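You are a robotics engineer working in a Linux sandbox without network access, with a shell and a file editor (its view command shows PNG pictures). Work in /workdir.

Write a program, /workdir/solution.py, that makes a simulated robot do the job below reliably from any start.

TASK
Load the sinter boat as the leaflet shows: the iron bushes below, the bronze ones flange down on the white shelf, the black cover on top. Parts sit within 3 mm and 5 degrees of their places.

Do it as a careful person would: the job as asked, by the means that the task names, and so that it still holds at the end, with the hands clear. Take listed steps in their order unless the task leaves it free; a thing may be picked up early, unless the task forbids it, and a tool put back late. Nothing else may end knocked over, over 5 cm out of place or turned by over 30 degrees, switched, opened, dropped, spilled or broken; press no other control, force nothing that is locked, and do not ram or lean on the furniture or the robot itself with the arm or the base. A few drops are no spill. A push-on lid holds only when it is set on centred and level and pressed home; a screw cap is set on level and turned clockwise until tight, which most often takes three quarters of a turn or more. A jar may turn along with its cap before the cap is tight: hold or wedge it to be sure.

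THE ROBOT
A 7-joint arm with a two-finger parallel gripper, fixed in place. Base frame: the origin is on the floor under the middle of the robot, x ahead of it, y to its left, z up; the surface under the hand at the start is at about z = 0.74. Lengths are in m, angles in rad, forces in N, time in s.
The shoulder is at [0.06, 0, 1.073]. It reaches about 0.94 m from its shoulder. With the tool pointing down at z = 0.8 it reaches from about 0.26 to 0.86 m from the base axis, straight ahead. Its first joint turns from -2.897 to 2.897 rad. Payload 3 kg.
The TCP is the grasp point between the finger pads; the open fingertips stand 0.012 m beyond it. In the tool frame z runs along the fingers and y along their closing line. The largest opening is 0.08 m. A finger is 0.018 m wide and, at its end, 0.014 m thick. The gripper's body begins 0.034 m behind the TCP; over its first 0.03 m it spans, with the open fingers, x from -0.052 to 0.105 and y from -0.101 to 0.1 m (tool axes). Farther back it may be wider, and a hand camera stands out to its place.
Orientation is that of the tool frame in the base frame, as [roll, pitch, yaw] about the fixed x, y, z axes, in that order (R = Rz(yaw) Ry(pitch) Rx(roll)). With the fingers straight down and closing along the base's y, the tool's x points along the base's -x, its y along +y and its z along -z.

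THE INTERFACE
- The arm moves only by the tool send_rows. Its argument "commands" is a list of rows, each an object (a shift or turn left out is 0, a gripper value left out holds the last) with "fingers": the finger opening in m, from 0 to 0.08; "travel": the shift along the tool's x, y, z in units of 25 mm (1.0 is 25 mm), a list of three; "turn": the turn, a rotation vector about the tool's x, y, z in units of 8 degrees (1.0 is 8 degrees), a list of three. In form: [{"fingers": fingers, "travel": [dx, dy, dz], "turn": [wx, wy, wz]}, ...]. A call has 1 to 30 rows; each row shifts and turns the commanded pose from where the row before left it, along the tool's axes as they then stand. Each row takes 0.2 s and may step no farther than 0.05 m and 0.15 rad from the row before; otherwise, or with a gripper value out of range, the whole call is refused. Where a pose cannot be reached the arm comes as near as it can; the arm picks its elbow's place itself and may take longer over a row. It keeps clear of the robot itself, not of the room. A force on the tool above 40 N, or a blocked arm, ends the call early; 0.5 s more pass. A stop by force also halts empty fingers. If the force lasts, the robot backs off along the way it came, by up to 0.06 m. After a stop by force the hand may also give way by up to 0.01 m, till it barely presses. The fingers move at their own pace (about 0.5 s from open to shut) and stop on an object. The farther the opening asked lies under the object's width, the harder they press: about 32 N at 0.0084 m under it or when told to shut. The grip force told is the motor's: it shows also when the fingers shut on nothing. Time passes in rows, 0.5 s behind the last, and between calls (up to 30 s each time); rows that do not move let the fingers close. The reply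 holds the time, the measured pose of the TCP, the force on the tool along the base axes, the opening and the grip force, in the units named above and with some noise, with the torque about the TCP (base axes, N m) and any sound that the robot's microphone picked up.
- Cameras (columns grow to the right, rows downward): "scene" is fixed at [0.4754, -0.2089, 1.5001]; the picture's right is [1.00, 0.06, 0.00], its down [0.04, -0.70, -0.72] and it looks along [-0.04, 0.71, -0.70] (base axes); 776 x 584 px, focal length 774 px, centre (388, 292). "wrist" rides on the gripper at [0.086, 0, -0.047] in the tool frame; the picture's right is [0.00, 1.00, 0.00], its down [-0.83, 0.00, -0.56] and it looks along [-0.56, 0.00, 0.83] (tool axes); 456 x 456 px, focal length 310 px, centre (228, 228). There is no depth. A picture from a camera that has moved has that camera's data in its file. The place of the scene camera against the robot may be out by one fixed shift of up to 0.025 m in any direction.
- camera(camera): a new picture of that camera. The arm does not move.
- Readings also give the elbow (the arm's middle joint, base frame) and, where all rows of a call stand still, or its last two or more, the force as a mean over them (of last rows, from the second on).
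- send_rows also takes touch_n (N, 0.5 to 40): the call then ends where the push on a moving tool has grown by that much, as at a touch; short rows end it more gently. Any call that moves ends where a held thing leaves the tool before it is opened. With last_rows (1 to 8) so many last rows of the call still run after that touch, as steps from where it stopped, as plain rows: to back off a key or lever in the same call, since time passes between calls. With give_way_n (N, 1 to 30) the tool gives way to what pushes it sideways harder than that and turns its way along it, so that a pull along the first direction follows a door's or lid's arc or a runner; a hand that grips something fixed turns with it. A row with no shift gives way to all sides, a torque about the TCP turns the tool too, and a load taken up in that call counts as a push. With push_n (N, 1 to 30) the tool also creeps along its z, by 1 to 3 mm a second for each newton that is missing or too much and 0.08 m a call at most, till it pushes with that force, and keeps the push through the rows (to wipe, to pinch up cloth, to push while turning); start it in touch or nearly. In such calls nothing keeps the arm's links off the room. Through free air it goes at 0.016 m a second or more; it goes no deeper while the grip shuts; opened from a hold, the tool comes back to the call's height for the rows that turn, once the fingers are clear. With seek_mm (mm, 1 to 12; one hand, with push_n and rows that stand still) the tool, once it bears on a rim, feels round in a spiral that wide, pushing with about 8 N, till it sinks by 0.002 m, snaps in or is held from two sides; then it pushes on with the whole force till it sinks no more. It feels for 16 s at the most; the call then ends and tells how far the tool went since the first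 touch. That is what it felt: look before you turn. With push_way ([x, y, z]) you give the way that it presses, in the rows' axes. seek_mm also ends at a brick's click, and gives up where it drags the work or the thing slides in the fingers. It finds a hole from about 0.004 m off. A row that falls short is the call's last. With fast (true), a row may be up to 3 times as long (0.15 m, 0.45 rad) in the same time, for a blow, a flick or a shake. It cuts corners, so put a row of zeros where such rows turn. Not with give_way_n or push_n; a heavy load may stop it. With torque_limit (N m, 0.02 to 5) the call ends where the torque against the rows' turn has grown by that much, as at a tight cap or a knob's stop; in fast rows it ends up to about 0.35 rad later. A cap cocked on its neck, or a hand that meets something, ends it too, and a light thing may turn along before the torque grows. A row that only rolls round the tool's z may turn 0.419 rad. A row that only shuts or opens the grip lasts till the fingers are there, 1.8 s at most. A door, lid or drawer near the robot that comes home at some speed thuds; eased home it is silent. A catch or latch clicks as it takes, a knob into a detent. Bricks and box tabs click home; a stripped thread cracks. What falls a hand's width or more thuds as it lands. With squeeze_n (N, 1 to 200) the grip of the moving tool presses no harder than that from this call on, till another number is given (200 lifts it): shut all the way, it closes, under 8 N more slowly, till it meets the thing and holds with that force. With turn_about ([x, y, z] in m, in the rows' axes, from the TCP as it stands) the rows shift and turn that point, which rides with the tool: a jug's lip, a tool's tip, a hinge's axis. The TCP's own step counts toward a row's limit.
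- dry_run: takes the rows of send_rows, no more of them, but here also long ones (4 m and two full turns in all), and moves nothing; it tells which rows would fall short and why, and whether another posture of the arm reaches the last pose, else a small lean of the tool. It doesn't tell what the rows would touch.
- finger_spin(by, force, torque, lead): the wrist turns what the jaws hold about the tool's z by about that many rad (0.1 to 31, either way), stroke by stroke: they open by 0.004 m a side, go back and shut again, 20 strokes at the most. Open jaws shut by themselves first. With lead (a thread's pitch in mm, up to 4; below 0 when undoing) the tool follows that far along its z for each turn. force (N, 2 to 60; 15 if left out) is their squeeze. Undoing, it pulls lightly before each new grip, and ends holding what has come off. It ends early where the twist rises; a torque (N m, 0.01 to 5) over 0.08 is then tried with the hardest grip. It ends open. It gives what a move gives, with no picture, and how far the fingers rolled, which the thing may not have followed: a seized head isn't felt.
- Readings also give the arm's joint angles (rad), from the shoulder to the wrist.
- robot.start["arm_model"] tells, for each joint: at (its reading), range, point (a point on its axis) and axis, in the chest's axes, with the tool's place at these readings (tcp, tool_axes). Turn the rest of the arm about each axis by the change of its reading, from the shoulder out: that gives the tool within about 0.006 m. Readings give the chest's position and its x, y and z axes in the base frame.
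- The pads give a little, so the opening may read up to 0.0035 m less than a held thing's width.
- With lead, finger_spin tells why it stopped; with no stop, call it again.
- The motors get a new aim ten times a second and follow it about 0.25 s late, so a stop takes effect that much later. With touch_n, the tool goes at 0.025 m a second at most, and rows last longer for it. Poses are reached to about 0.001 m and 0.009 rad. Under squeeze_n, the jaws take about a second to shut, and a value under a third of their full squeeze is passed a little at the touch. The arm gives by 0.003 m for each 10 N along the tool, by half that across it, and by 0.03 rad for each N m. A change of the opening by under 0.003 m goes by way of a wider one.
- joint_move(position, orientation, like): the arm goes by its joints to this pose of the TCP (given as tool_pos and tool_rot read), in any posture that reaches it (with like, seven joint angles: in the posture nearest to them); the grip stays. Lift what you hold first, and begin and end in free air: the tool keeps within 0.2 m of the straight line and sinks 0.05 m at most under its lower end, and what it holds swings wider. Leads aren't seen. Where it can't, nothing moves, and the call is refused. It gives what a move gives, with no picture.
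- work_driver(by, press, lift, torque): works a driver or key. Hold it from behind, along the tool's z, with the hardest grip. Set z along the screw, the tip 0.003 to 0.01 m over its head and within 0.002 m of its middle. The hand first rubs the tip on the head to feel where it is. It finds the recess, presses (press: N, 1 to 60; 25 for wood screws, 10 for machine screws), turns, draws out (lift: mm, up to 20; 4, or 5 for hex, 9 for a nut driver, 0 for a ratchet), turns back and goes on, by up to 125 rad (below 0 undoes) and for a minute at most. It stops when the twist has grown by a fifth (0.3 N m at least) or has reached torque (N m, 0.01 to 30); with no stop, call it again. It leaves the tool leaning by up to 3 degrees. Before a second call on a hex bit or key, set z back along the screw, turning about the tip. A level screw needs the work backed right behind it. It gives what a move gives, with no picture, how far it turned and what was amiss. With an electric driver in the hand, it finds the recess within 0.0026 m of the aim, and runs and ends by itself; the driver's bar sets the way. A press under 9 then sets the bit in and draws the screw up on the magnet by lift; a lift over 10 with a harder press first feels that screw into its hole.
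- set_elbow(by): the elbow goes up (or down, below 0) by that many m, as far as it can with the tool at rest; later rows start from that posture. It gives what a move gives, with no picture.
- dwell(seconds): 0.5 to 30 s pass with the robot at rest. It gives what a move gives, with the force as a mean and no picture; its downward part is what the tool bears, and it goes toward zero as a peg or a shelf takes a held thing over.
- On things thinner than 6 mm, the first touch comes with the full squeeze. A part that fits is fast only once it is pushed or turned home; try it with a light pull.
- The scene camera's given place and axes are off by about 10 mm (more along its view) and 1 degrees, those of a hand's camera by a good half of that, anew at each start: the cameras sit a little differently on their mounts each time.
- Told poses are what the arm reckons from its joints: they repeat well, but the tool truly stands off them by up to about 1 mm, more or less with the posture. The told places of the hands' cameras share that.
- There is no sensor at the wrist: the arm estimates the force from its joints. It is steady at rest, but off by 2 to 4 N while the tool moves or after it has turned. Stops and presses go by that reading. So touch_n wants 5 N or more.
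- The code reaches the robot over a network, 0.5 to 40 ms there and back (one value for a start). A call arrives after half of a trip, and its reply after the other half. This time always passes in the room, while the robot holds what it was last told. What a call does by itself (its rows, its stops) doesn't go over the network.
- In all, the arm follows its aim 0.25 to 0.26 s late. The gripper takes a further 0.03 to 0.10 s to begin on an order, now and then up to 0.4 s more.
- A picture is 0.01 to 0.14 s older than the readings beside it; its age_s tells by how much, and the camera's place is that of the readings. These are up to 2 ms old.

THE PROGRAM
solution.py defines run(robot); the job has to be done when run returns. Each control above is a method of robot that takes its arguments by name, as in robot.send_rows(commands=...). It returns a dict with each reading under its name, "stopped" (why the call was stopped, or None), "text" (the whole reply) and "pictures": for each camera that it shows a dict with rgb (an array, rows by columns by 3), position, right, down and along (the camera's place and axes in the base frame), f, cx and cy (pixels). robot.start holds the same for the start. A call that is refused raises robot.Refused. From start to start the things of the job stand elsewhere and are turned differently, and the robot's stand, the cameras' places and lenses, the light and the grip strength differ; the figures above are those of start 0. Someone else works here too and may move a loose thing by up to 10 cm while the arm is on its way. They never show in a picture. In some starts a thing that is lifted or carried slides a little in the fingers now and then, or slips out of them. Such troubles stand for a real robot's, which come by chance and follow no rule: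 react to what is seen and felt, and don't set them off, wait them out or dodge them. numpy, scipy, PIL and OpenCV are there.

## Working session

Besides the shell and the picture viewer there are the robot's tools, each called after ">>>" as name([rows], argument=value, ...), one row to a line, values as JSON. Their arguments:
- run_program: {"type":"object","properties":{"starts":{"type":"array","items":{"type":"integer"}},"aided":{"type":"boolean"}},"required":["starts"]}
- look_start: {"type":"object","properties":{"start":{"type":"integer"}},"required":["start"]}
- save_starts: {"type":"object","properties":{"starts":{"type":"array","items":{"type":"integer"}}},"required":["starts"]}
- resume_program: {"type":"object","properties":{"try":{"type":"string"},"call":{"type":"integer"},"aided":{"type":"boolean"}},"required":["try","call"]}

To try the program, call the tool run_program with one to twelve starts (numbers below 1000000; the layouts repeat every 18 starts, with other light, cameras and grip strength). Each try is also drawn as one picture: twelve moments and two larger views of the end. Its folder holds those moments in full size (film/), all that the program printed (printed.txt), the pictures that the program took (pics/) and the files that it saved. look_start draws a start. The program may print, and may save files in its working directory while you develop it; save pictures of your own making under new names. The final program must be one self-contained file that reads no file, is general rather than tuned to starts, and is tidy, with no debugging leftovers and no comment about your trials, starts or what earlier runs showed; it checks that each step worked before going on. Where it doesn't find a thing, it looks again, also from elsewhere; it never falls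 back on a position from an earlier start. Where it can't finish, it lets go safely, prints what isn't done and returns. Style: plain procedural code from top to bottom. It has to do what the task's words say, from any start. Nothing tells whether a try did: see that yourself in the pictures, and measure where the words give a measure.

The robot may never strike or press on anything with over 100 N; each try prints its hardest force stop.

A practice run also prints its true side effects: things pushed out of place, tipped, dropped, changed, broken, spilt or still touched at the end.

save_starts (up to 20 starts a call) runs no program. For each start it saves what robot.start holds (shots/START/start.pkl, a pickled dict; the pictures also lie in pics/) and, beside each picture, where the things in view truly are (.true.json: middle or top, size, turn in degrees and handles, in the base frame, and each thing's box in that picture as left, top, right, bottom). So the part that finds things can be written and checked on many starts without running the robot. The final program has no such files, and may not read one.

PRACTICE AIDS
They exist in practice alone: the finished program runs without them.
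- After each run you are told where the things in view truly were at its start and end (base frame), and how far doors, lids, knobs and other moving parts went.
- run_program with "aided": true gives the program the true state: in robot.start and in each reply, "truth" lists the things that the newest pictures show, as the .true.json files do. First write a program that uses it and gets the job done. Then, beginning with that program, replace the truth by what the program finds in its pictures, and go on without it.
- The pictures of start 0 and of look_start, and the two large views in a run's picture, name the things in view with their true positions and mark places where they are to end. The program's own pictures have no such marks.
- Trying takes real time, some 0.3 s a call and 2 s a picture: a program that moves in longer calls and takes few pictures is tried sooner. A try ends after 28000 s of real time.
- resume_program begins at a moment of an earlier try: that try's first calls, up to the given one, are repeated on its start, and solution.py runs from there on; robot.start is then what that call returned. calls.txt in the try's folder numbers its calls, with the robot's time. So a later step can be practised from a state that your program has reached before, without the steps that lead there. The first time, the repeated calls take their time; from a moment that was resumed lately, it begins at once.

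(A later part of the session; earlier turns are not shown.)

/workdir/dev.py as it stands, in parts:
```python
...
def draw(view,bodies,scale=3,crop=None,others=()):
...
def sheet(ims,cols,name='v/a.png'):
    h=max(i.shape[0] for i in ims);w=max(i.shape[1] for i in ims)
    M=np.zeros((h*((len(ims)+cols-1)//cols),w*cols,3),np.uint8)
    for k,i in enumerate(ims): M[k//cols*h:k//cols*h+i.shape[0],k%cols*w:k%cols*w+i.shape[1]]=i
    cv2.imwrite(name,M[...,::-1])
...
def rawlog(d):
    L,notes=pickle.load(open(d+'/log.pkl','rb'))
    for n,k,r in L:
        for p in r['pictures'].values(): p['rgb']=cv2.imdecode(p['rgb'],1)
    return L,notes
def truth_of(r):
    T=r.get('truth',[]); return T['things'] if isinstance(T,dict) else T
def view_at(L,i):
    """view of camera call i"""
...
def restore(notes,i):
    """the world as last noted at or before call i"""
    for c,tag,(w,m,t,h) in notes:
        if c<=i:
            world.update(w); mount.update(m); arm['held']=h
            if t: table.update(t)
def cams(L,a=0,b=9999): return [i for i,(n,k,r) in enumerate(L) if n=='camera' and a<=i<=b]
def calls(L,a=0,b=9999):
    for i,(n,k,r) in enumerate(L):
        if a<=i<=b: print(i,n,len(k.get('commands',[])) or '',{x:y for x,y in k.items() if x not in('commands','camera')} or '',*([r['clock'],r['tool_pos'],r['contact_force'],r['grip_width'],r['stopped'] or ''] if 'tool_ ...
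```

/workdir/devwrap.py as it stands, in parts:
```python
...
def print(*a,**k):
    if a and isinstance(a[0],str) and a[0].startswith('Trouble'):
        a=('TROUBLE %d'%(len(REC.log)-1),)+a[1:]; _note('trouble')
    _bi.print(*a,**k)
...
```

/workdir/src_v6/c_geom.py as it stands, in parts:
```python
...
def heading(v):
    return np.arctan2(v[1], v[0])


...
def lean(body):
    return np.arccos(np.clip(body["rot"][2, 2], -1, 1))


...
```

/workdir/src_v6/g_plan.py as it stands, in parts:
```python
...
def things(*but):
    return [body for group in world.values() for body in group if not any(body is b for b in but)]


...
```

>>> run_program(starts=[3073,3074,3075,3076,3077,3078,3079,3080,3081,3082], aided=true)

```text
start 3073: the program ran to its end; ended at 684 s after 319 calls; force stops 0; side effects: none; picture: runs/045_start3073/film.png
truly, at the start (base frame, m): long iron bush middle [0.82, -0.042, 0.754], turned -137.0 degrees; flanged bronze bush middle [0.675, 0.335, 0.757], turned 86.0 degrees; long iron bush middle [0.473, 0.117, 0.754], turned -158.0 degrees; flanged bronze bush middle [0.85, 0.406, 0.751], turned 46.0 degrees; long iron bush middle [0.8, 0.077, 0.754], turned -131.0 degrees; flanged bronze bush middle [0.503, 0.176, 0.751], turned -106.0 degrees; ceramic prop middle [0.528, 0.017, 0.77], turned 112.0 degrees; ceramic prop middle [0.55, -0.197, 0.77], turned -5.0 degrees; ceramic prop middle [0.605, -0.212, 0.77], turned -62.0 degrees; ceramic prop middle [0.478, 0.011, 0.77], turned 142.0 degrees; ceramic shelf middle [0.561, -0.38, 0.75], turned 123.0 degrees; graphite cover middle [0.797, -0.216, 0.758], turned -90.0 degrees
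truly, at the end (base frame, m): long iron bush middle [0.651, -0.031, 0.774], turned -61.0 degrees; flanged bronze bush middle [0.65, 0.059, 0.823], turned 56.0 degrees; long iron bush middle [0.651, 0.016, 0.774], turned -173.0 degrees; flanged bronze bush middle [0.65, -0.033, 0.823], turned 108.0 degrees; long iron bush middle [0.651, 0.061, 0.774], turned -62.0 degrees; flanged bronze bush middle [0.65, 0.013, 0.823], turned -128.0 degrees; ceramic prop middle [0.65, 0.103, 0.79], turned 155.0 degrees; ceramic prop middle [0.651, -0.073, 0.79], turned 47.0 degrees; ceramic prop middle [0.651, 0.103, 0.842], turned -41.0 degrees; ceramic prop middle [0.651, -0.073, 0.842], turned 141.0 degrees; ceramic shelf middle [0.65, 0.014, 0.814], turned 90.0 degrees; graphite cover middle [0.652, 0.014, 0.86], turned -90.0 degrees
TROUBLE 82 a move stopped: self-made drop
TROUBLE 150 a move stopped: self-made drop
TROUBLE 205 a move stopped: self-made drop
TROUBLE 271 a move stopped: self-made drop
Done: all twelve parts were seen at their places.
clock 684 real 747 cpu 113 calls 320

start 3074: the program ran to its end; ended at 566 s after 272 calls; force stops 0; side effects: none; picture: runs/045_start3074/film.png
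truly, at the start (base frame, m): long iron bush middle [0.461, 0.433, 0.754], turned 171.0 degrees; flanged bronze bush middle [0.463, 0.127, 0.751], turned -1.0 degrees; long iron bush middle [0.804, 0.396, 0.76], turned 113.0 degrees; flanged bronze bush middle [0.781, -0.015, 0.751], turned -24.0 degrees; long iron bush middle [0.716, 0.36, 0.76], turned -74.0 degrees; flanged bronze bush middle [0.833, 0.249, 0.751], turned 151.0 degrees; ceramic prop middle [0.495, -0.331, 0.77], turned 71.0 degrees; ceramic prop middle [0.532, 0.095, 0.77], turned 151.0 degrees; ceramic prop middle [0.806, -0.119, 0.77], turned 125.0 degrees; ceramic prop middle [0.537, -0.062, 0.77], turned 102.0 degrees; ceramic shelf middle [0.614, -0.268, 0.764], turned -70.0 degrees; graphite cover middle [0.698, -0.237, 0.758], turned -70.0 degrees; plate rest middle [0.656, -0.252, 0.747], turned -70.0 degrees; sinter boat base middle [0.65, 0.065, 0.76], turned -90.0 degrees
truly, at the end (base frame, m): long iron bush middle [0.651, 0.065, 0.774], turned 124.0 degrees; flanged bronze bush middle [0.652, 0.065, 0.823], turned -18.0 degrees; long iron bush middle [0.651, 0.019, 0.774], turned 11.0 degrees; flanged bronze bush middle [0.651, 0.11, 0.823], turned -68.0 degrees; long iron bush middle [0.651, 0.111, 0.774], turned -106.0 degrees; flanged bronze bush middle [0.651, 0.018, 0.823], turned -137.0 degrees; ceramic prop middle [0.651, 0.153, 0.842], turned 108.0 degrees; ceramic prop middle [0.651, -0.022, 0.79], turned 141.0 degrees; ceramic prop middle [0.651, -0.022, 0.842], turned 133.0 degrees; ceramic prop middle [0.651, 0.153, 0.79], turned 110.0 degrees; ceramic shelf middle [0.651, 0.065, 0.814], turned -90.0 degrees; graphite cover middle [0.651, 0.066, 0.86], turned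 -90.0 degrees; plate rest middle [0.657, -0.252, 0.747], turned -70.0 degrees; sinter boat base middle [0.65, 0.065, 0.76], turned -90.0 degrees
TROUBLE 62 a move stopped: self-made drop
TROUBLE 225 a move stopped: self-made drop
Done: all twelve parts were seen at their places.
clock 566 real 675 cpu 91 calls 273

start 3075: the program ran to its end; ended at 829 s after 341 calls; force stops 0; side effects: none; picture: runs/045_start3075/film.png
truly, at the start (base frame, m): long iron bush middle [0.373, 0.15, 0.754], turned -5.0 degrees; flanged bronze bush middle [0.572, 0.233, 0.757], turned 147.0 degrees; long iron bush middle [0.566, 0.412, 0.754], turned 139.0 degrees; flanged bronze bush middle [0.8, 0.249, 0.751], turned 9.0 degrees; long iron bush middle [0.691, 0.221, 0.76], turned 109.0 degrees; flanged bronze bush middle [0.719, -0.032, 0.751], turned 31.0 degrees; ceramic prop middle [0.481, -0.393, 0.77], turned -90.0 degrees; ceramic prop middle [0.656, -0.218, 0.77], turned 169.0 degrees; ceramic prop middle [0.52, -0.415, 0.77], turned -177.0 degrees; ceramic prop middle [0.907, -0.288, 0.77], turned 50.0 degrees; ceramic shelf middle [0.49, -0.007, 0.75], turned -92.0 degrees; graphite cover middle [0.728, -0.318, 0.758], turned -89.0 degrees; sinter boat base middle [0.6, -0.035, 0.76], turned -90.0 degrees; plate rest middle [0.683, -0.319, 0.747], turned -89.0 degrees
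truly, at the end (base frame, m): long iron bush middle [0.6, -0.081, 0.774], turned -31.0 degrees; flanged bronze bush middle [0.601, -0.036, 0.823], turned 123.0 degrees; long iron bush middle [0.6, 0.012, 0.774], turned 101.0 degrees; flanged bronze bush middle [0.601, -0.081, 0.823], turned 99.0 degrees; long iron bush middle [0.6, -0.035, 0.774], turned 90.0 degrees; flanged bronze bush middle [0.601, 0.011, 0.823], turned -26.0 degrees; ceramic prop middle [0.6, -0.123, 0.79], turned -1.0 degrees; ceramic prop middle [0.6, 0.053, 0.79], turned -171.0 degrees; ceramic prop middle [0.6, 0.053, 0.842], turned -135.0 degrees; ceramic prop middle [0.6, -0.124, 0.842], turned -38.0 degrees; ceramic shelf middle [0.601, -0.035, 0.814], turned -90.0 degrees; graphite cover middle [0.601, -0.036, 0.86], turned -90.0 degrees; sinter boat base middle [0.6, -0.035, 0.76], turned -90.0 degrees; plate rest middle [0.684, -0.319, 0.747], turned -89.0 degrees
TROUBLE 151 a move stopped: self-made drop
TROUBLE 220 a move stopped: stopped in row 10: the held thing left the tool; the commanded pose is now the measured one
TROUBLE 307 a move stopped: self-made drop
Done: all twelve parts were seen at their places.
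clock 829 real 960 cpu 192 calls 342

start 3076: the program ran to its end; ended at 806 s after 369 calls; force stops 0; side effects: none; picture: runs/045_start3076/film.png
truly, at the start (base frame, m): long iron bush middle [0.601, 0.356, 0.754], turned 67.0 degrees; flanged bronze bush middle [0.789, 0.006, 0.751], turned 113.0 degrees; long iron bush middle [0.569, -0.133, 0.754], turned 165.0 degrees; flanged bronze bush middle [0.764, 0.201, 0.757], turned -147.0 degrees; long iron bush middle [0.665, 0.098, 0.76], turned -16.0 degrees; flanged bronze bush middle [0.644, 0.199, 0.757], turned 45.0 degrees; ceramic prop middle [0.537, -0.185, 0.77], turned 44.0 degrees; ceramic prop middle [0.457, -0.159, 0.77], turned 76.0 degrees; ceramic prop middle [0.459, -0.389, 0.77], turned 161.0 degrees; ceramic prop middle [0.729, -0.5, 0.77], turned 180.0 degrees; ceramic shelf middle [0.725, -0.345, 0.764], turned -84.0 degrees; graphite cover middle [0.814, -0.336, 0.758], turned -84.0 degrees; sinter boat base middle [0.65, -0.085, 0.76], turned -90.0 degrees; plate rest middle [0.769, -0.34, 0.747], turned -84.0 degrees
truly, at the end (base frame, m): long iron bush middle [0.651, -0.039, 0.774], turned 33.0 degrees; flanged bronze bush middle [0.651, -0.132, 0.823], turned 68.0 degrees; long iron bush middle [0.65, -0.131, 0.774], turned -151.0 degrees; flanged bronze bush middle [0.651, -0.04, 0.823], turned -164.0 degrees; long iron bush middle [0.651, -0.085, 0.774], turned -36.0 degrees; flanged bronze bush middle [0.651, -0.086, 0.823], turned 26.0 degrees; ceramic prop middle [0.651, -0.173, 0.842], turned 2.0 degrees; ceramic prop middle [0.651, -0.173, 0.79], turned 99.0 degrees; ceramic prop middle [0.651, 0.003, 0.79], turned -155.0 degrees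; ceramic prop middle [0.65, 0.002, 0.842], turned -53.0 degrees; ceramic shelf middle [0.651, -0.086, 0.814], turned -90.0 degrees; graphite cover middle [0.651, -0.085, 0.86], turned -90.0 degrees; sinter boat base middle [0.65, -0.085, 0.76], turned -90.0 degrees; plate rest middle [0.766, -0.34, 0.747], turned -85.0 degrees
TROUBLE 47 a move stopped: self-made drop
TROUBLE 114 a move stopped: stopped in row 15: the held thing left the tool; the commanded pose is now the measured one
TROUBLE 289 a move stopped: self-made drop
TROUBLE 313 a move stopped: self-made drop
TROUBLE 336 a move stopped: self-made drop
Done: all twelve parts were seen at their places.
clock 806 real 875 cpu 148 calls 370

start 3077: the program ran to its end; ended at 650 s after 283 calls; force stops 0; side effects: none; picture: runs/045_start3077/film.png
truly, at the start (base frame, m): long iron bush middle [0.849, -0.071, 0.754], turned -159.0 degrees; flanged bronze bush middle [0.616, 0.116, 0.751], turned -145.0 degrees; long iron bush middle [0.85, 0.061, 0.754], turned 173.0 degrees; flanged bronze bush middle [0.864, 0.124, 0.757], turned -150.0 degrees; long iron bush middle [0.636, 0.35, 0.754], turned 156.0 degrees; flanged bronze bush middle [0.697, 0.219, 0.755], turned -119.0 degrees; ceramic prop middle [0.524, -0.463, 0.77], turned -94.0 degrees; ceramic prop middle [0.568, -0.081, 0.77], turned -93.0 degrees; ceramic prop middle [0.636, -0.243, 0.77], turned -48.0 degrees; ceramic prop middle [0.829, -0.133, 0.77], turned -4.0 degrees; ceramic shelf middle [0.692, -0.44, 0.764], turned -70.0 degrees; graphite cover middle [0.771, -0.384, 0.758], turned -70.0 degrees; sinter boat base middle [0.7, -0.085, 0.76], turned -90.0 degrees
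truly, at the end (base frame, m): long iron bush middle [0.701, -0.131, 0.774], turned 17.0 degrees; flanged bronze bush middle [0.701, -0.086, 0.823], turned -157.0 degrees; long iron bush middle [0.701, -0.039, 0.774], turned 123.0 degrees; flanged bronze bush middle [0.702, -0.131, 0.823], turned -71.0 degrees; long iron bush middle [0.701, -0.085, 0.774], turned 125.0 degrees; flanged bronze bush middle [0.701, -0.039, 0.823], turned 156.0 degrees; ceramic prop middle [0.701, 0.003, 0.842], turned -50.0 degrees; ceramic prop middle [0.701, 0.003, 0.79], turned -83.0 degrees; ceramic prop middle [0.701, -0.173, 0.79], turned -25.0 degrees; ceramic prop middle [0.701, -0.173, 0.842], turned 52.0 degrees; ceramic shelf middle [0.701, -0.086, 0.814], turned -90.0 degrees; graphite cover middle [0.701, -0.084, 0.86], turned -90.0 degrees; sinter boat base middle [0.7, -0.085, 0.76], turned -90.0 degrees
TROUBLE 66 a move stopped: self-made drop
Done: all twelve parts were seen at their places.
clock 650 real 771 cpu 138 calls 284

start 3078: the program ran to its end; ended at 630 s after 298 calls; force stops 0; side effects: none; picture: runs/045_start3078/film.png
truly, at the start (base frame, m): long iron bush middle [0.301, 0.507, 0.754], turned 37.0 degrees; flanged bronze bush middle [0.245, 0.765, 0.757], turned -21.0 degrees; long iron bush middle [0.136, 0.719, 0.754], turned -171.0 degrees; flanged bronze bush middle [0.32, 0.807, 0.757], turned -138.0 degrees; long iron bush middle [0.043, 0.746, 0.754], turned -136.0 degrees; flanged bronze bush middle [0.229, 0.832, 0.757], turned 62.0 degrees; ceramic prop middle [0.439, 0.681, 0.77], turned 99.0 degrees; ceramic prop middle [0.638, 0.206, 0.77], turned -131.0 degrees; ceramic prop middle [0.777,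 0.225, 0.77], turned -113.0 degrees; ceramic prop middle [0.365, 0.456, 0.77], turned 94.0 degrees; ceramic shelf middle [0.569, 0.616, 0.75], turned -19.0 degrees; graphite cover middle [0.687, 0.376, 0.758], turned -48.0 degrees; plate rest middle [0.654, 0.345, 0.747], turned -48.0 degrees; sinter boat base middle [0.449, 0.541, 0.76], turned -45.0 degrees
truly, at the end (base frame, m): long iron bush middle [0.481, 0.507, 0.774], turned 18.0 degrees; flanged bronze bush middle [0.449, 0.539, 0.823], turned -54.0 degrees; long iron bush middle [0.416, 0.572, 0.774], turned 150.0 degrees; flanged bronze bush middle [0.418, 0.571, 0.823], turned 105.0 degrees; long iron bush middle [0.448, 0.54, 0.774], turned 177.0 degrees; flanged bronze bush middle [0.482, 0.507, 0.823], turned 174.0 degrees; ceramic prop middle [0.387, 0.602, 0.79], turned 83.0 degrees; ceramic prop middle [0.387, 0.602, 0.842], turned -106.0 degrees; ceramic prop middle [0.511, 0.478, 0.842], turned -85.0 degrees; ceramic prop middle [0.511, 0.477, 0.79], turned 82.0 degrees; ceramic shelf middle [0.45, 0.539, 0.814], turned -45.0 degrees; graphite cover middle [0.449, 0.54, 0.86], turned -45.0 degrees; plate rest middle [0.653, 0.344, 0.747], turned -48.0 degrees; sinter boat base middle [0.449, 0.54, 0.76], turned -45.0 degrees
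TROUBLE 128 a move stopped: self-made drop
TROUBLE 199 a move stopped: self-made drop
TROUBLE 218 a move stopped: self-made drop
Done: all twelve parts were seen at their places.
clock 630 real 745 cpu 117 calls 299

start 3079: the program ran to its end; ended at 571 s after 275 calls; force stops 0; side effects: none; picture: runs/045_start3079/film.png
truly, at the start (base frame, m): long iron bush middle [0.739, 0.222, 0.76], turned -149.0 degrees; flanged bronze bush middle [0.785, 0.353, 0.754], turned 26.0 degrees; long iron bush middle [0.844, 0.401, 0.754], turned -24.0 degrees; flanged bronze bush middle [0.766, 0.048, 0.751], turned -87.0 degrees; long iron bush middle [0.45, 0.239, 0.754], turned 33.0 degrees; flanged bronze bush middle [0.65, 0.202, 0.757], turned 51.0 degrees; ceramic prop middle [0.493, 0.114, 0.77], turned -160.0 degrees; ceramic prop middle [0.518, 0.068, 0.77], turned -145.0 degrees; ceramic prop middle [0.491, -0.097, 0.77], turned 144.0 degrees; ceramic prop middle [0.557, -0.262, 0.77], turned -154.0 degrees; ceramic shelf middle [0.694, -0.389, 0.76], turned 91.0 degrees; graphite cover middle [0.758, -0.276, 0.758], turned -81.0 degrees; sinter boat base middle [0.65, 0.015, 0.76], turned -90.0 degrees; plate rest middle [0.713, -0.284, 0.747], turned -81.0 degrees
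truly, at the end (base frame, m): long iron bush middle [0.651, 0.061, 0.774], turned -166.0 degrees; flanged bronze bush middle [0.652, -0.031, 0.823], turned -62.0 degrees; long iron bush middle [0.651, -0.03, 0.774], turned -140.0 degrees; flanged bronze bush middle [0.653, 0.06, 0.823], turned -151.0 degrees; long iron bush middle [0.651, 0.015, 0.774], turned 1.0 degrees; flanged bronze bush middle [0.652, 0.014, 0.823], turned 32.0 degrees; ceramic prop middle [0.652, 0.103, 0.842], turned -175.0 degrees; ceramic prop middle [0.651, 0.103, 0.79], turned -152.0 degrees; ceramic prop middle [0.651, -0.073, 0.79], turned 157.0 degrees; ceramic prop middle [0.651, -0.074, 0.842], turned -126.0 degrees; ceramic shelf middle [0.652, 0.014, 0.814], turned 90.0 degrees; graphite cover middle [0.652, 0.014, 0.86], turned -90.0 degrees; sinter boat base middle [0.65, 0.015, 0.76], turned -90.0 degrees; plate rest middle [0.714, -0.283, 0.747], turned -81.0 degrees
TROUBLE 154 a move stopped: self-made drop
TROUBLE 166 the bronze is not where it was
Done: all twelve parts were seen at their places.
clock 571 real 673 cpu 93 calls 276

start 3080: the program ran to its end; ended at 1012 s after 371 calls; force stops 0; side effects: none; picture: runs/045_start3080/film.png
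truly, at the start (base frame, m): long iron bush middle [0.237, 0.747, 0.76], turned -70.0 degrees; flanged bronze bush middle [0.461, 0.54, 0.751], turned -5.0 degrees; long iron bush middle [0.527, 0.611, 0.754], turned -114.0 degrees; flanged bronze bush middle [0.282, 0.711, 0.757], turned -2.0 degrees; long iron bush middle [0.371, 0.328, 0.754], turned 34.0 degrees; flanged bronze bush middle [0.645, 0.562, 0.751], turned -76.0 degrees; ceramic prop middle [0.601, 0.271, 0.77], turned 67.0 degrees; ceramic prop middle [0.815, 0.127, 0.77], turned -111.0 degrees; ceramic prop middle [0.643, 0.297, 0.77], turned 56.0 degrees; ceramic prop middle [0.451, 0.335, 0.77], turned 114.0 degrees; ceramic shelf middle [0.73, 0.062, 0.75], turned 126.0 degrees; graphite cover middle [0.838, 0.338, 0.758], turned -50.0 degrees; bush carrier tray middle [0.343, 0.689, 0.743], turned 29.0 degrees
truly, at the end (base frame, m): long iron bush middle [0.523, 0.467, 0.774], turned -102.0 degrees; flanged bronze bush middle [0.524, 0.467, 0.823], turned 14.0 degrees; long iron bush middle [0.588, 0.403, 0.774], turned 21.0 degrees; flanged bronze bush middle [0.557, 0.434, 0.823], turned -30.0 degrees; long iron bush middle [0.555, 0.436, 0.774], turned 32.0 degrees; flanged bronze bush middle [0.59, 0.402, 0.823], turned -14.0 degrees; ceramic prop middle [0.494, 0.497, 0.842], turned 85.0 degrees; ceramic prop middle [0.619, 0.373, 0.842], turned -76.0 degrees; ceramic prop middle [0.618, 0.373, 0.79], turned 119.0 degrees; ceramic prop middle [0.494, 0.497, 0.79], turned 119.0 degrees; ceramic shelf middle [0.557, 0.435, 0.814], turned 135.0 degrees; graphite cover middle [0.556, 0.435, 0.86], turned -45.0 degrees; bush carrier tray middle [0.343, 0.689, 0.743], turned 29.0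 degrees
TROUBLE 46 a move stopped: stopped in row 16: the held thing left the tool; the commanded pose is now the measured one
TROUBLE 145 a move stopped: self-made drop
TROUBLE 200 a move stopped: self-made drop
TROUBLE 289 the part has slipped out
TROUBLE 307 there is no way to take the cover
TROUBLE 336 a move stopped: self-made drop
Done: all twelve parts were seen at their places.
clock 1012 real 1204 cpu 387 calls 372

start 3081: the program ran to its end; ended at 798 s after 331 calls; force stops 0; side effects: none; picture: runs/045_start3081/film.png
truly, at the start (base frame, m): long iron bush middle [0.821, 0.131, 0.754], turned -15.0 degrees; flanged bronze bush middle [0.777, 0.269, 0.756], turned -18.0 degrees; long iron bush middle [0.67, 0.451, 0.76], turned 66.0 degrees; flanged bronze bush middle [0.503, 0.154, 0.751], turned 161.0 degrees; long iron bush middle [0.83, 0.303, 0.754], turned -157.0 degrees; flanged bronze bush middle [0.712, 0.504, 0.754], turned 32.0 degrees; ceramic prop middle [0.774, -0.056, 0.77], turned -162.0 degrees; ceramic prop middle [0.554, -0.228, 0.77], turned -120.0 degrees; ceramic prop middle [0.463, -0.038, 0.77], turned 35.0 degrees; ceramic prop middle [0.658, -0.366, 0.77], turned 42.0 degrees; ceramic shelf middle [0.705, -0.227, 0.764], turned -72.0 degrees; graphite cover middle [0.791, -0.2, 0.758], turned -72.0 degrees
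truly, at the end (base frame, m): long iron bush middle [0.651, 0.065, 0.774], turned 66.0 degrees; flanged bronze bush middle [0.651, 0.017, 0.823], turned 61.0 degrees; long iron bush middle [0.651, 0.111, 0.774], turned 30.0 degrees; flanged bronze bush middle [0.651, 0.064, 0.823], turned 97.0 degrees; long iron bush middle [0.651, 0.019, 0.774], turned -88.0 degrees; flanged bronze bush middle [0.651, 0.11, 0.823], turned 79.0 degrees; ceramic prop middle [0.651, -0.024, 0.842], turned -74.0 degrees; ceramic prop middle [0.651, 0.152, 0.79], turned -95.0 degrees; ceramic prop middle [0.651, -0.023, 0.79], turned 41.0 degrees; ceramic prop middle [0.651, 0.152, 0.842], turned 74.0 degrees; ceramic shelf middle [0.651, 0.064, 0.814], turned -90.0 degrees; graphite cover middle [0.651, 0.064, 0.86], turned -90.0 degrees
TROUBLE 85 a move stopped: self-made drop
TROUBLE 114 the iron is not where it was
TROUBLE 158 a move stopped: self-made drop
Done: all twelve parts were seen at their places.
clock 798 real 907 cpu 162 calls 332

start 3082: the program ran to its end; ended at 830 s after 359 calls; force stops 0; side effects: sb shelf was dropped, not set down; sb cover was dropped, not set down; picture: runs/045_start3082/film.png
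truly, at the start (base frame, m): long iron bush middle [0.43, 0.118, 0.754], turned -27.0 degrees; flanged bronze bush middle [0.625, 0.14, 0.755], turned -98.0 degrees; long iron bush middle [0.635, 0.38, 0.76], turned -54.0 degrees; flanged bronze bush middle [0.7, 0.007, 0.751], turned 13.0 degrees; long iron bush middle [0.747, 0.277, 0.76], turned -156.0 degrees; flanged bronze bush middle [0.61, 0.311, 0.755], turned -144.0 degrees; ceramic prop middle [0.762, -0.04, 0.77], turned 85.0 degrees; ceramic prop middle [0.743, -0.081, 0.77], turned -70.0 degrees; ceramic prop middle [0.581, -0.279, 0.77], turned 80.0 degrees; ceramic prop middle [0.505, -0.439, 0.77], turned 152.0 degrees; ceramic shelf middle [0.448, -0.263, 0.75], turned 124.0 degrees; graphite cover middle [0.745, -0.293, 0.758], turned -89.0 degrees; sinter boat base middle [0.6, -0.035, 0.76], turned -90.0 degrees; plate rest middle [0.7, -0.294, 0.747], turned -89.0 degrees; leaflet middle [0.904, -0.02, 0.873], turned -90.0 degrees
truly, at the end (base frame, m): long iron bush middle [0.6, -0.035, 0.774], turned -45.0 degrees; flanged bronze bush middle [0.599, -0.082, 0.823], turned 84.0 degrees; long iron bush middle [0.6, 0.011, 0.774], turned -87.0 degrees; flanged bronze bush middle [0.599, -0.036, 0.823], turned -63.0 degrees; long iron bush middle [0.6, -0.081, 0.774], turned 9.0 degrees; flanged bronze bush middle [0.599, 0.01, 0.823], turned 127.0 degrees; ceramic prop middle [0.599, -0.123, 0.842], turned 164.0 degrees; ceramic prop middle [0.599, -0.123, 0.79], turned -4.0 degrees; ceramic prop middle [0.6, 0.053, 0.79], turned 108.0 degrees; ceramic prop middle [0.599, 0.053, 0.842], turned -164.0 degrees; ceramic shelf middle [0.599, -0.035, 0.814], turned 90.0 degrees; graphite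 cover middle [0.6, -0.035, 0.86], turned -90.0 degrees; sinter boat base middle [0.6, -0.035, 0.76], turned -90.0 degrees; plate rest middle [0.699, -0.294, 0.747], turned -89.0 degrees; leaflet middle [0.904, -0.02, 0.873], turned -90.0 degrees
TROUBLE 79 a move stopped: self-made drop
TROUBLE 166 a move stopped: self-made drop
TROUBLE 304 a move stopped: self-made drop
TROUBLE 327 a move stopped: self-made drop
Done: all twelve parts were seen at their places.
clock 830 real 977 cpu 196 calls 360
```

```bash
cd /workdir; sed -n '/^#2[5-9][0-9] t/,$p' runs/045_start3080/out.txt | cut -c1-150; cat > t60.py <<'E'
from dev import *
L,N=rawlog('runs/045_start3080')
calls(L,283,291)
last=None
for i in cams(L,270,340):
    x=[(t['centre'],t['yaw'],t['tilt']) for t in truth_of(L[i][2]) if 'cover' in t['name']]
    if x!=last: print(i,x)
    last=x
restore(N,307)
for b in things():
    if b['kind'] in('cover','rest'): print(b['kind'],b['pos'],np.degrees(heading(b['rot'][:,0])),np.degrees(lean(b)),b['score'])
cs=cams(L,284,312); print(cs)
V=[view_at(L,i) for i in [cs[0]]+cs[-7:]]
sheet([draw(v,[b for b in things() if b['kind'] in('cover',)],1)[::1] for v in V],4)
E
python3 t60.py | cut -c1-200
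```

```text
#262 t601 prop (0.816 0.128 0.740) lean 0 s0.82 | cost 0.0 spin 1.6 tilt 0 open 37/21.1
   seat [ 0.532  0.325 -0.2  ] calls 3
   seen [ 0.911  0.227 -0.002] 0.0 0.79
#283 t641 cover (0.838 0.338 0.754) lean 0 s0.87 | cost 7.8 spin 1.8 tilt 0 open 80/54.3 DETOUR
   DROP cover row 6/11 [0.602 0.295 1.026]
   untwisted #287 [ 0.482 -0.176  0.016  2.143  0.     1.175 -1.778]
TROUBLE 289 the part has slipped out
   missing []
TROUBLE 307 there is no way to take the cover
   missing ['cover']
   missing []
#334 t906 cover (0.715 0.277 0.751) lean 18 s0.87 | cost 4.1 spin 1.9 tilt 0 open 70/53.8 DETOUR
   DROP cover row 5/22 [0.68  0.256 0.783]
TROUBLE 336 a move stopped: self-made drop
   missing []
#359 t988 cover (0.713 0.274 0.750) lean 16 s0.86 | cost 2.5 spin 1.8 tilt 0 open 80/53.3
   grip [-0.333 -0.545  3.442] 0.1
   seat [-0.128  0.234 -1.881] calls 3
   seen [-0.11  -0.284 -0.014] 0.0 0.78
Done: all twelve parts were seen at their places.
clock 1012 real 1204 cpu 387 calls 372
283 send_rows 2  641.7 [0.7818, 0.3928, 0.7621] [-0.2, -2.1, 1.8] 0.0543 
284 send_rows 5  644.1 [0.7817, 0.3931, 0.8611] [-1.6, -2.3, -2.8] 0.0541 
285 send_rows 7  646.2 [0.6015, 0.2945, 1.0256] [0.8, -1.0, 0.6] 0.066 
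286 send_rows 2  647.6 [0.6015, 0.2946, 1.0253] [0.1, -1.2, 1.9] 0.0 
287 joint_move  {'position': [0.4991406524184017, 0.23927213847192746, 1.12], 'like': [0.49854059137816215, 0.19999999999999984, 0.0, 2.0000000000000004, 0.0, 1.4, -1.776667323129421], 'orientation': 
288 send_rows 23  654.4 [0.4882, 0.2466, 0.7824] [-0.8, -1.8, -0.7] 0.0 
289 send_rows 17 {'touch_n': 6} 657.9 [0.4885, 0.2473, 0.7522] [0.8, 1.8, 1.5] 0.0 stopped in row 15: the force on the tool changed by as much as was asked; the commanded pose now lies on the row's li
290 send_rows 2  659.0 [0.4885, 0.2473, 0.7522] [1.3, 1.4, 0.9] 0.0099 
291 send_rows 3  660.2 [0.4884, 0.247, 0.8072] [1.3, 1.5, -0.1] 0.0099 
270 [([0.838, 0.338, 0.758], -50.0, 0)]
293 [([0.714, 0.276, 0.755], -50.0, 18)]
340 [([0.712, 0.273, 0.754], -53.0, 17)]
rest [0.8039 0.3091 0.7393] 130.40720247750232 0.03464020765426065 0.8060307099424203
cover [0.2075 0.0237 0.7517] 88.09373633260277 6.842594461866991 0.3545772515827098
[293, 295, 297, 299, 301, 303, 305, 307, 311]
```

View /workdir/v/a.png

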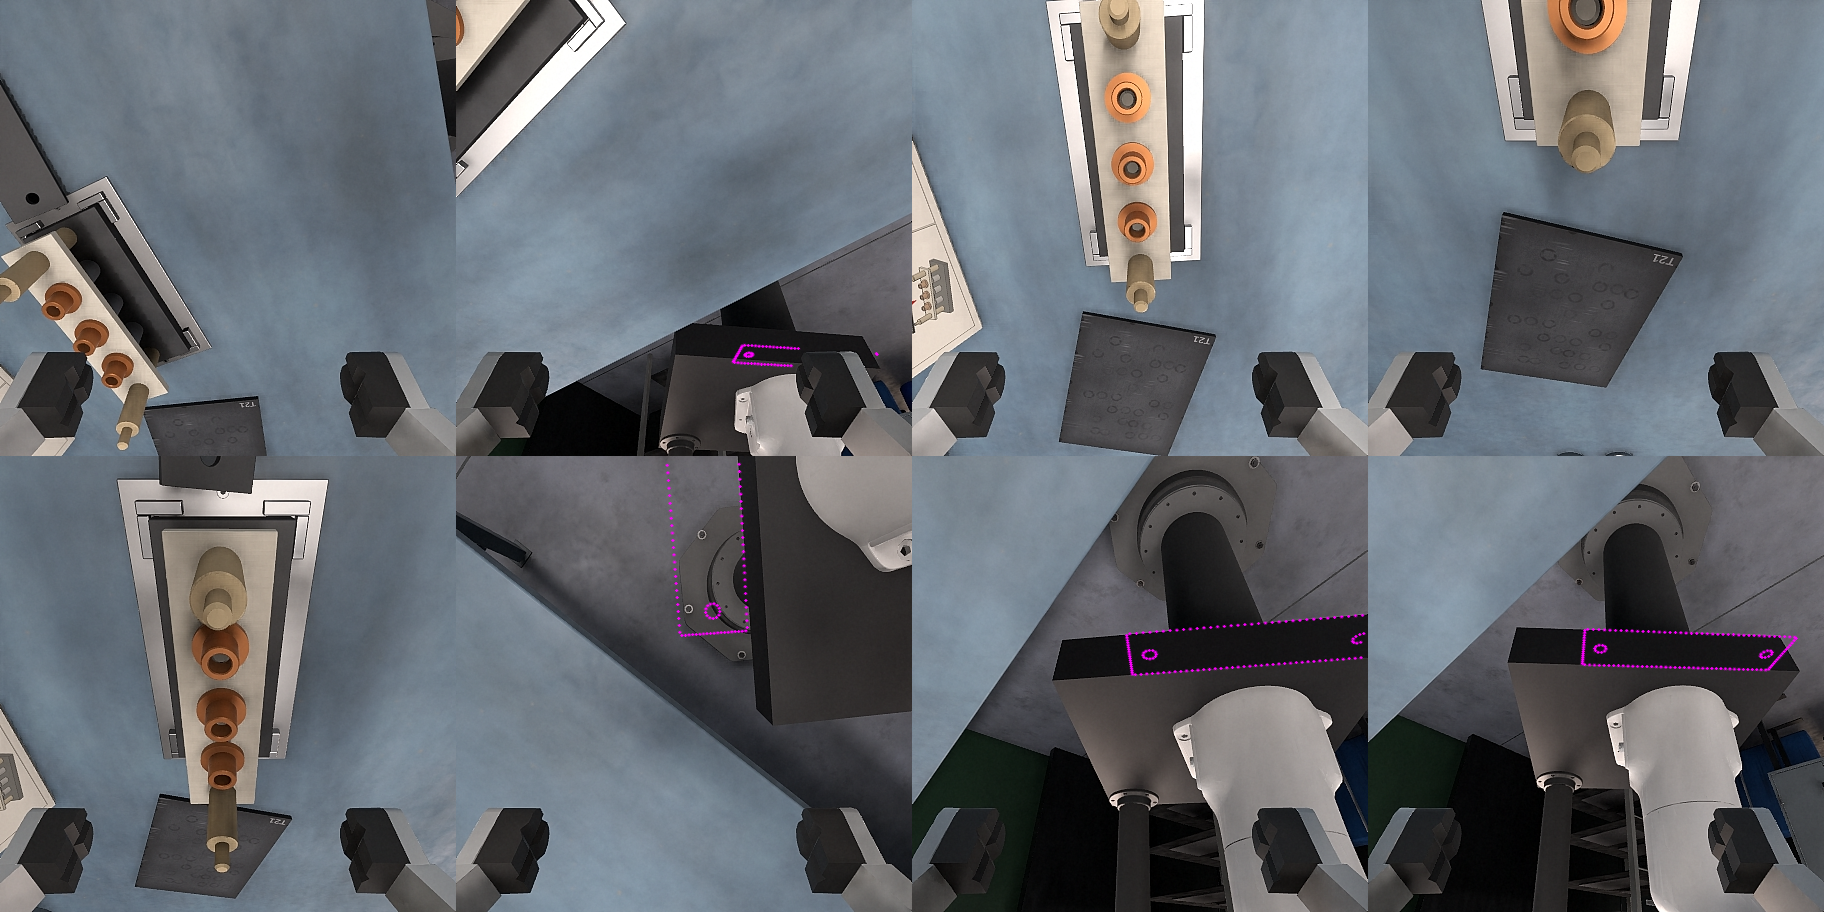

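```bash
cd /workdir && ls && cat build.sh && wc -l src/*.py && diff -r src src_v6 && echo same
```

```text
__pycache__
brief.py
build.sh
dev.py
devwrap.py
events.py
lying.pkl
mkresume.py
p_dead.py
p_drag.py
p_flip.py
p_go.py
p_rec.py
p_seek.py
p_shelf.py
p_skew.py
p_stress.py
p_tip.py
par.sh
pics
probe.py
runs
shots
slips.py
solution.py
src
src_v1
src_v2
src_v3
src_v4
src_v5
src_v6
start0
t1.py
t10.py
t11.py
t12.py
t13.py
t14.py
t15.py
t16.py
t17.py
t18.py
t19.py
t2.py
t20.py
t21.py
t22.py
t23.py
t24.py
t25.py
t26.py
t27.py
t28.py
t29.py
t3.py
t30.py
t31.py
t32.py
t33.py
t34.py
t35.py
t36.py
t37.py
t4.py
t40.py
t41.py
t42.py
t43.py
t43b.py
t44.py
t45.py
t46.py
t47.py
t48.py
t49.py
t5.py
t50.py
t51.py
t52.py
t53.py
t54.py
t55.py
t56.py
t57.py
t58.py
t59.py
t6.py
t60.py
t7.py
t8.py
t9.py
v
#!/bin/bash
# usage: build.sh final | dev | probe file
cd /workdir
case $1 in
 final) cat src/[a-z]_*.py > solution.py;;
 dev) cat src/[a-z]_*.py devwrap.py > solution.py;;
 probe) cat src/[a-z]_*.py $2 devwrap.py > solution.py;;
esac
python3 -m py_compile solution.py
   14 src/a_head.py
   49 src/b_shapes.py
  162 src/c_geom.py
  235 src/d_fit.py
  303 src/e_find.py
  188 src/f_arm.py
  389 src/g_plan.py
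  211 src/h_look.py
  394 src/i_job.py
 1945 total
same
```

```bash
cd /workdir && cat src/a_head.py src/b_shapes.py src/c_geom.py
```

```text
"""Load the sinter boat: iron bushes, props, shelf, bronze bushes, props, cover.

Every thing is a dict with its kind, the middle of its foot (pos) and its axes (rot).
Things are found by colour in the hand camera's pictures and measured by fitting the
edges of their known shapes. Grasps are chosen with a model of the hand and the arm.
"""
import functools
import itertools

import cv2
import numpy as np
from scipy.optimize import least_squares
from scipy.spatial.transform import Rotation

# ---------------------------------------------------------------- shapes (m)

TABLE = 0.74
UP = np.array([0.0, 0.0, 1.0])
PITCH = 0.046
END = 0.088
BASE_TOP = 0.016
PLATE = 0.008
SHOULDER = 0.044
SHELF_TOP = BASE_TOP + SHOULDER + PLATE

# rods: x, y, bottom, top, radius;  blocks: x, y, bottom, top, half length, half width;
# rings (mouths of holes): x, y, z, radius, and the way they face along z.
# Rods and blocks end where their chamfers begin, for that is where their edges show.
SHAPES = {
    "iron": {
        "rods": [(0, 0, 0.0008, 0.0272, 0.012)],
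        "rings": [(0, 0, 0.0272, 0.006, 1), (0, 0, 0.0008, 0.006, -1)]},
    "bronze": {
        "rods": [(0, 0, 0, 0.004, 0.016), (0, 0, 0.004, 0.0212, 0.010)],
        "rings": [(0, 0, 0.0212, 0.006, 1), (0, 0, 0.0008, 0.006, -1)]},
    "prop": {
        "rods": [(0, 0, 0, 0.0435, 0.011), (0, 0, 0.0435, 0.059, 0.005)],
        "rings": [(0, 0, 0, 0.006, -1)]},
    "shelf": {
        "blocks": [(0, 0, 0, PLATE, 0.105, 0.027)],
        "rods": [(x, 0, PLATE, 0.0185, 0.0053) for x in (-PITCH, 0, PITCH)],
        "rings": [(x, 0, PLATE, 0.0057, 1) for x in (-END, END)]},
    "cover": {
        "blocks": [(0, 0, 0, PLATE, 0.105, 0.027)],
        "rings": [(x, 0, PLATE, 0.0057, 1) for x in (-END, END)]},
    "boat": {
        "blocks": [(0, 0, 0, 0.0154, 0.105, 0.045)],
        "rods": [(x, 0, 0.0154, 0.0301, 0.0054) for x in (-PITCH, 0, PITCH)]
        + [(x, 0, 0.0154, 0.0242, 0.005) for x in (-END, END)]},
    "fixture": {"blocks": [(0, 0, 0, 0.004, 0.125, 0.065)]
                + [(x, y, 0.004, 0.012, 0.019, 0.014) for x in (-0.095, 0.095) for y in (-0.04, 0.04)]},
    "tray": {"blocks": [(0, 0, 0, 0.006, 0.085, 0.1225)]},
    "rest": {"blocks": [(x, 0, 0, 0.014, 0.006, 0.075) for x in (-0.055, 0.055)]
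             + [(0, 0, 0, 0.005, 0.049, 0.01)]},
    "leaflet": {"blocks": [(0, 0.15, -0.13, 0, 0.21, 0.15)]},
}
LEAFLET_SLOPE = np.radians(62)
ROUND = ("iron", "bronze", "prop")
FLAT = ("shelf", "cover")
COUNT = {"shelf": 1, "cover": 1, "tray": 1, "rest": 1, "prop": 4, "bronze": 3, "iron": 3}
# height of each part's middle over its foot
MIDDLE = {"iron": 0.014, "bronze": 0.009, "prop": 0.025, "shelf": 0.004, "cover": 0.004}

# ---------------------------------------------------------------- geometry


def turn(vector):
    """Rotation matrix of a rotation vector."""
    return cv2.Rodrigues(np.array(vector, float))[0]


def about_z(angle):
    return turn([0, 0, angle])


def turn_between(a, b):
    """Rotation vector, in base axes, that takes orientation a to orientation b."""
    return Rotation.from_matrix(b @ a.T).as_rotvec()


def norm(v):
    v = np.asarray(v)
    return np.sqrt(np.einsum("...i,...i", v, v))


def unit(v):
    return v / np.maximum(norm(v), 1e-12)[..., None]


def wrap(angle):
    return (angle + np.pi) % (2 * np.pi) - np.pi


def heading(v):
    return np.arctan2(v[1], v[0])


def axes_along(z):
    """Axes whose z lies along the given direction."""
    z = unit(np.array(z, float))
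    x = unit(np.cross([0, 1, 0] if abs(z[1]) < 0.9 else [1, 0, 0], z))
    return np.column_stack([x, np.cross(z, x), z])


def thing(kind, pos, rot=None):
    return {"kind": kind, "pos": np.array(pos, float),
            "rot": np.eye(3) if rot is None else np.array(rot, float)}


def pose(pos, rot):
    return {"pos": np.array(pos, float), "rot": np.array(rot, float)}


def shifted(body, by):
    return dict(body, pos=body["pos"] + by)


def at(body, local):
    """Points given in a body's axes, in the base frame."""
    return body["pos"] + np.asarray(local, float) @ body["rot"].T


def within(body, points):
    """Points given in the base frame, in a body's axes."""
    return (np.asarray(points, float) - body["pos"]) @ body["rot"]


def lean(body):
    return np.arccos(np.clip(body["rot"][2, 2], -1, 1))


def middle(body):
    return at(body, [0, 0, MIDDLE[body["kind"]]])


def solids(kind, which):
    return SHAPES[kind].get(which, [])


def crosses_box(start, way, low, high):
    """Which of the segments from start to start + way pass through the box."""
    way = np.where(np.abs(way) < 1e-9, 1e-9, way)
    a, b = (low - start) / way, (high - start) / way
    return np.maximum(np.minimum(a, b).max(-1), 0) < np.minimum(np.maximum(a, b).min(-1), 1)


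def hidden_by(body, points, eye, skin):
    """Which points the body, shrunk by skin, hides from the eye."""
    start = within(body, points)
    way = within(body, eye) - start
    hidden = np.zeros(len(points), bool)
    for x, y, z0, z1, hx, hy in solids(body["kind"], "blocks"):
        hidden |= crosses_box(start, way, np.array([x - hx, y - hy, z0]) + skin,
                              np.array([x + hx, y + hy, z1]) - skin)
    climb = np.where(np.abs(way[:, 2]) < 1e-9, 1e-9, way[:, 2])
    for x, y, z0, z1, radius in solids(body["kind"], "rods"):
        a, b = (z0 + skin - start[:, 2]) / climb, (z1 - skin - start[:, 2]) / climb
        first, last = np.maximum(np.minimum(a, b), 0), np.minimum(np.maximum(a, b), 1)
        flat, along = start[:, :2] - [x, y], way[:, :2]
        nearest = -(flat * along).sum(1) / np.maximum((along * along).sum(1), 1e-12)
        nearest = np.minimum(np.maximum(nearest, first), last)
        hidden |= (first < last) & (norm(flat + nearest[:, None] * along) < radius - skin)
    return hidden


def outside(excess):
    """Signed distance to a box, from how far a point lies beyond each pair of its faces."""
    return norm(np.maximum(excess, 0)) + np.minimum(excess.max(-1), 0)


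def gap(body, points, pegs=True):
    """Signed distance of each point to the body, with or without its pegs."""
    local = within(body, points)
    gaps = [outside(np.abs(local - [x, y, (z0 + z1) / 2]) - [hx, hy, (z1 - z0) / 2])
            for x, y, z0, z1, hx, hy in solids(body["kind"], "blocks")]
    gaps += [outside(np.stack([norm(local[..., :2] - [x, y]) - radius,
                               np.abs(local[..., 2] - (z0 + z1) / 2) - (z1 - z0) / 2], -1))
             for x, y, z0, z1, radius in solids(body["kind"], "rods") if pegs or radius > 0.006]
    return np.min(gaps, 0)


@functools.lru_cache(maxsize=None)
def rims(kind):
    """Points along a shape's edges and round its rods, in its own axes."""
    points, t = [], np.arange(16) * np.pi / 8
    for x, y, z0, z1, radius in solids(kind, "rods"):
        for z in np.linspace(z0, z1, int((z1 - z0) / 0.009) + 2):
            points.append(np.column_stack([x + radius * np.cos(t), y + radius * np.sin(t), z + 0 * t]))
    for x, y, z0, z1, hx, hy in solids(kind, "blocks"):
        corners = [(x - hx, y - hy), (x + hx, y - hy), (x + hx, y + hy), (x - hx, y + hy)]
        for a, b in zip(corners, corners[1:] + corners[:1]):
            for z in (z0, z1) if kind in FLAT else (z1,):
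                points.append(np.linspace(a + (z,), b + (z,), int(norm(np.subtract(a, b)) / 0.006) + 2))
    return np.concatenate(points)


def floor_under(point, others):
    """The height of the flat top, of the table or a thing, that lies under a point."""
    tops = [TABLE]
    for body in others:
        x, y, _ = within(body, point)
        tops += [at(body, [x, y, z1])[2] for bx, by, _, z1, hx, hy in solids(body["kind"], "blocks")
                 if abs(x - bx) < hx and abs(y - by) < hy and lean(body) < 0.1]
    return max(top for top in tops if top < point[2] or top == TABLE)


@functools.lru_cache(maxsize=64)
def hand_boxes(opening):
    """The hand as boxes (low corner, high corner) in tool axes; the fingers come first."""
    h = opening / 2
    boxes = []
    for inner, outer, half, z0, z1 in ((h, h + 0.015, 0.0095, -0.009, 0.012),
                                       (h + 0.006, h + 0.021, 0.011, -0.018, -0.009),
                                       (h + 0.010, h + 0.027, 0.012, -0.034, -0.018)):
        boxes.append([(-half, inner, z0), (half, outer, z1)])
        boxes.append([(-half, -outer, z0), (half, -inner, z1)])
    boxes += [[(-0.021, -0.102, -0.060), (0.021, 0.102, -0.034)],
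              [(-0.031, -0.104, -0.110), (0.031, 0.104, -0.060)],
              [(-0.053, -0.019, -0.086), (-0.028, 0.019, -0.044)],
              [(0.074, -0.016, -0.088), (0.112, 0.016, -0.050)],
              [(0.028, -0.008, -0.102), (0.080, 0.008, -0.070)],
              [(-0.046, -0.090, -0.160), (0.046, 0.090, -0.110)],
              [(-0.070, -0.070, -0.300), (0.070, 0.070, -0.160)]]
    return np.array(boxes)
```

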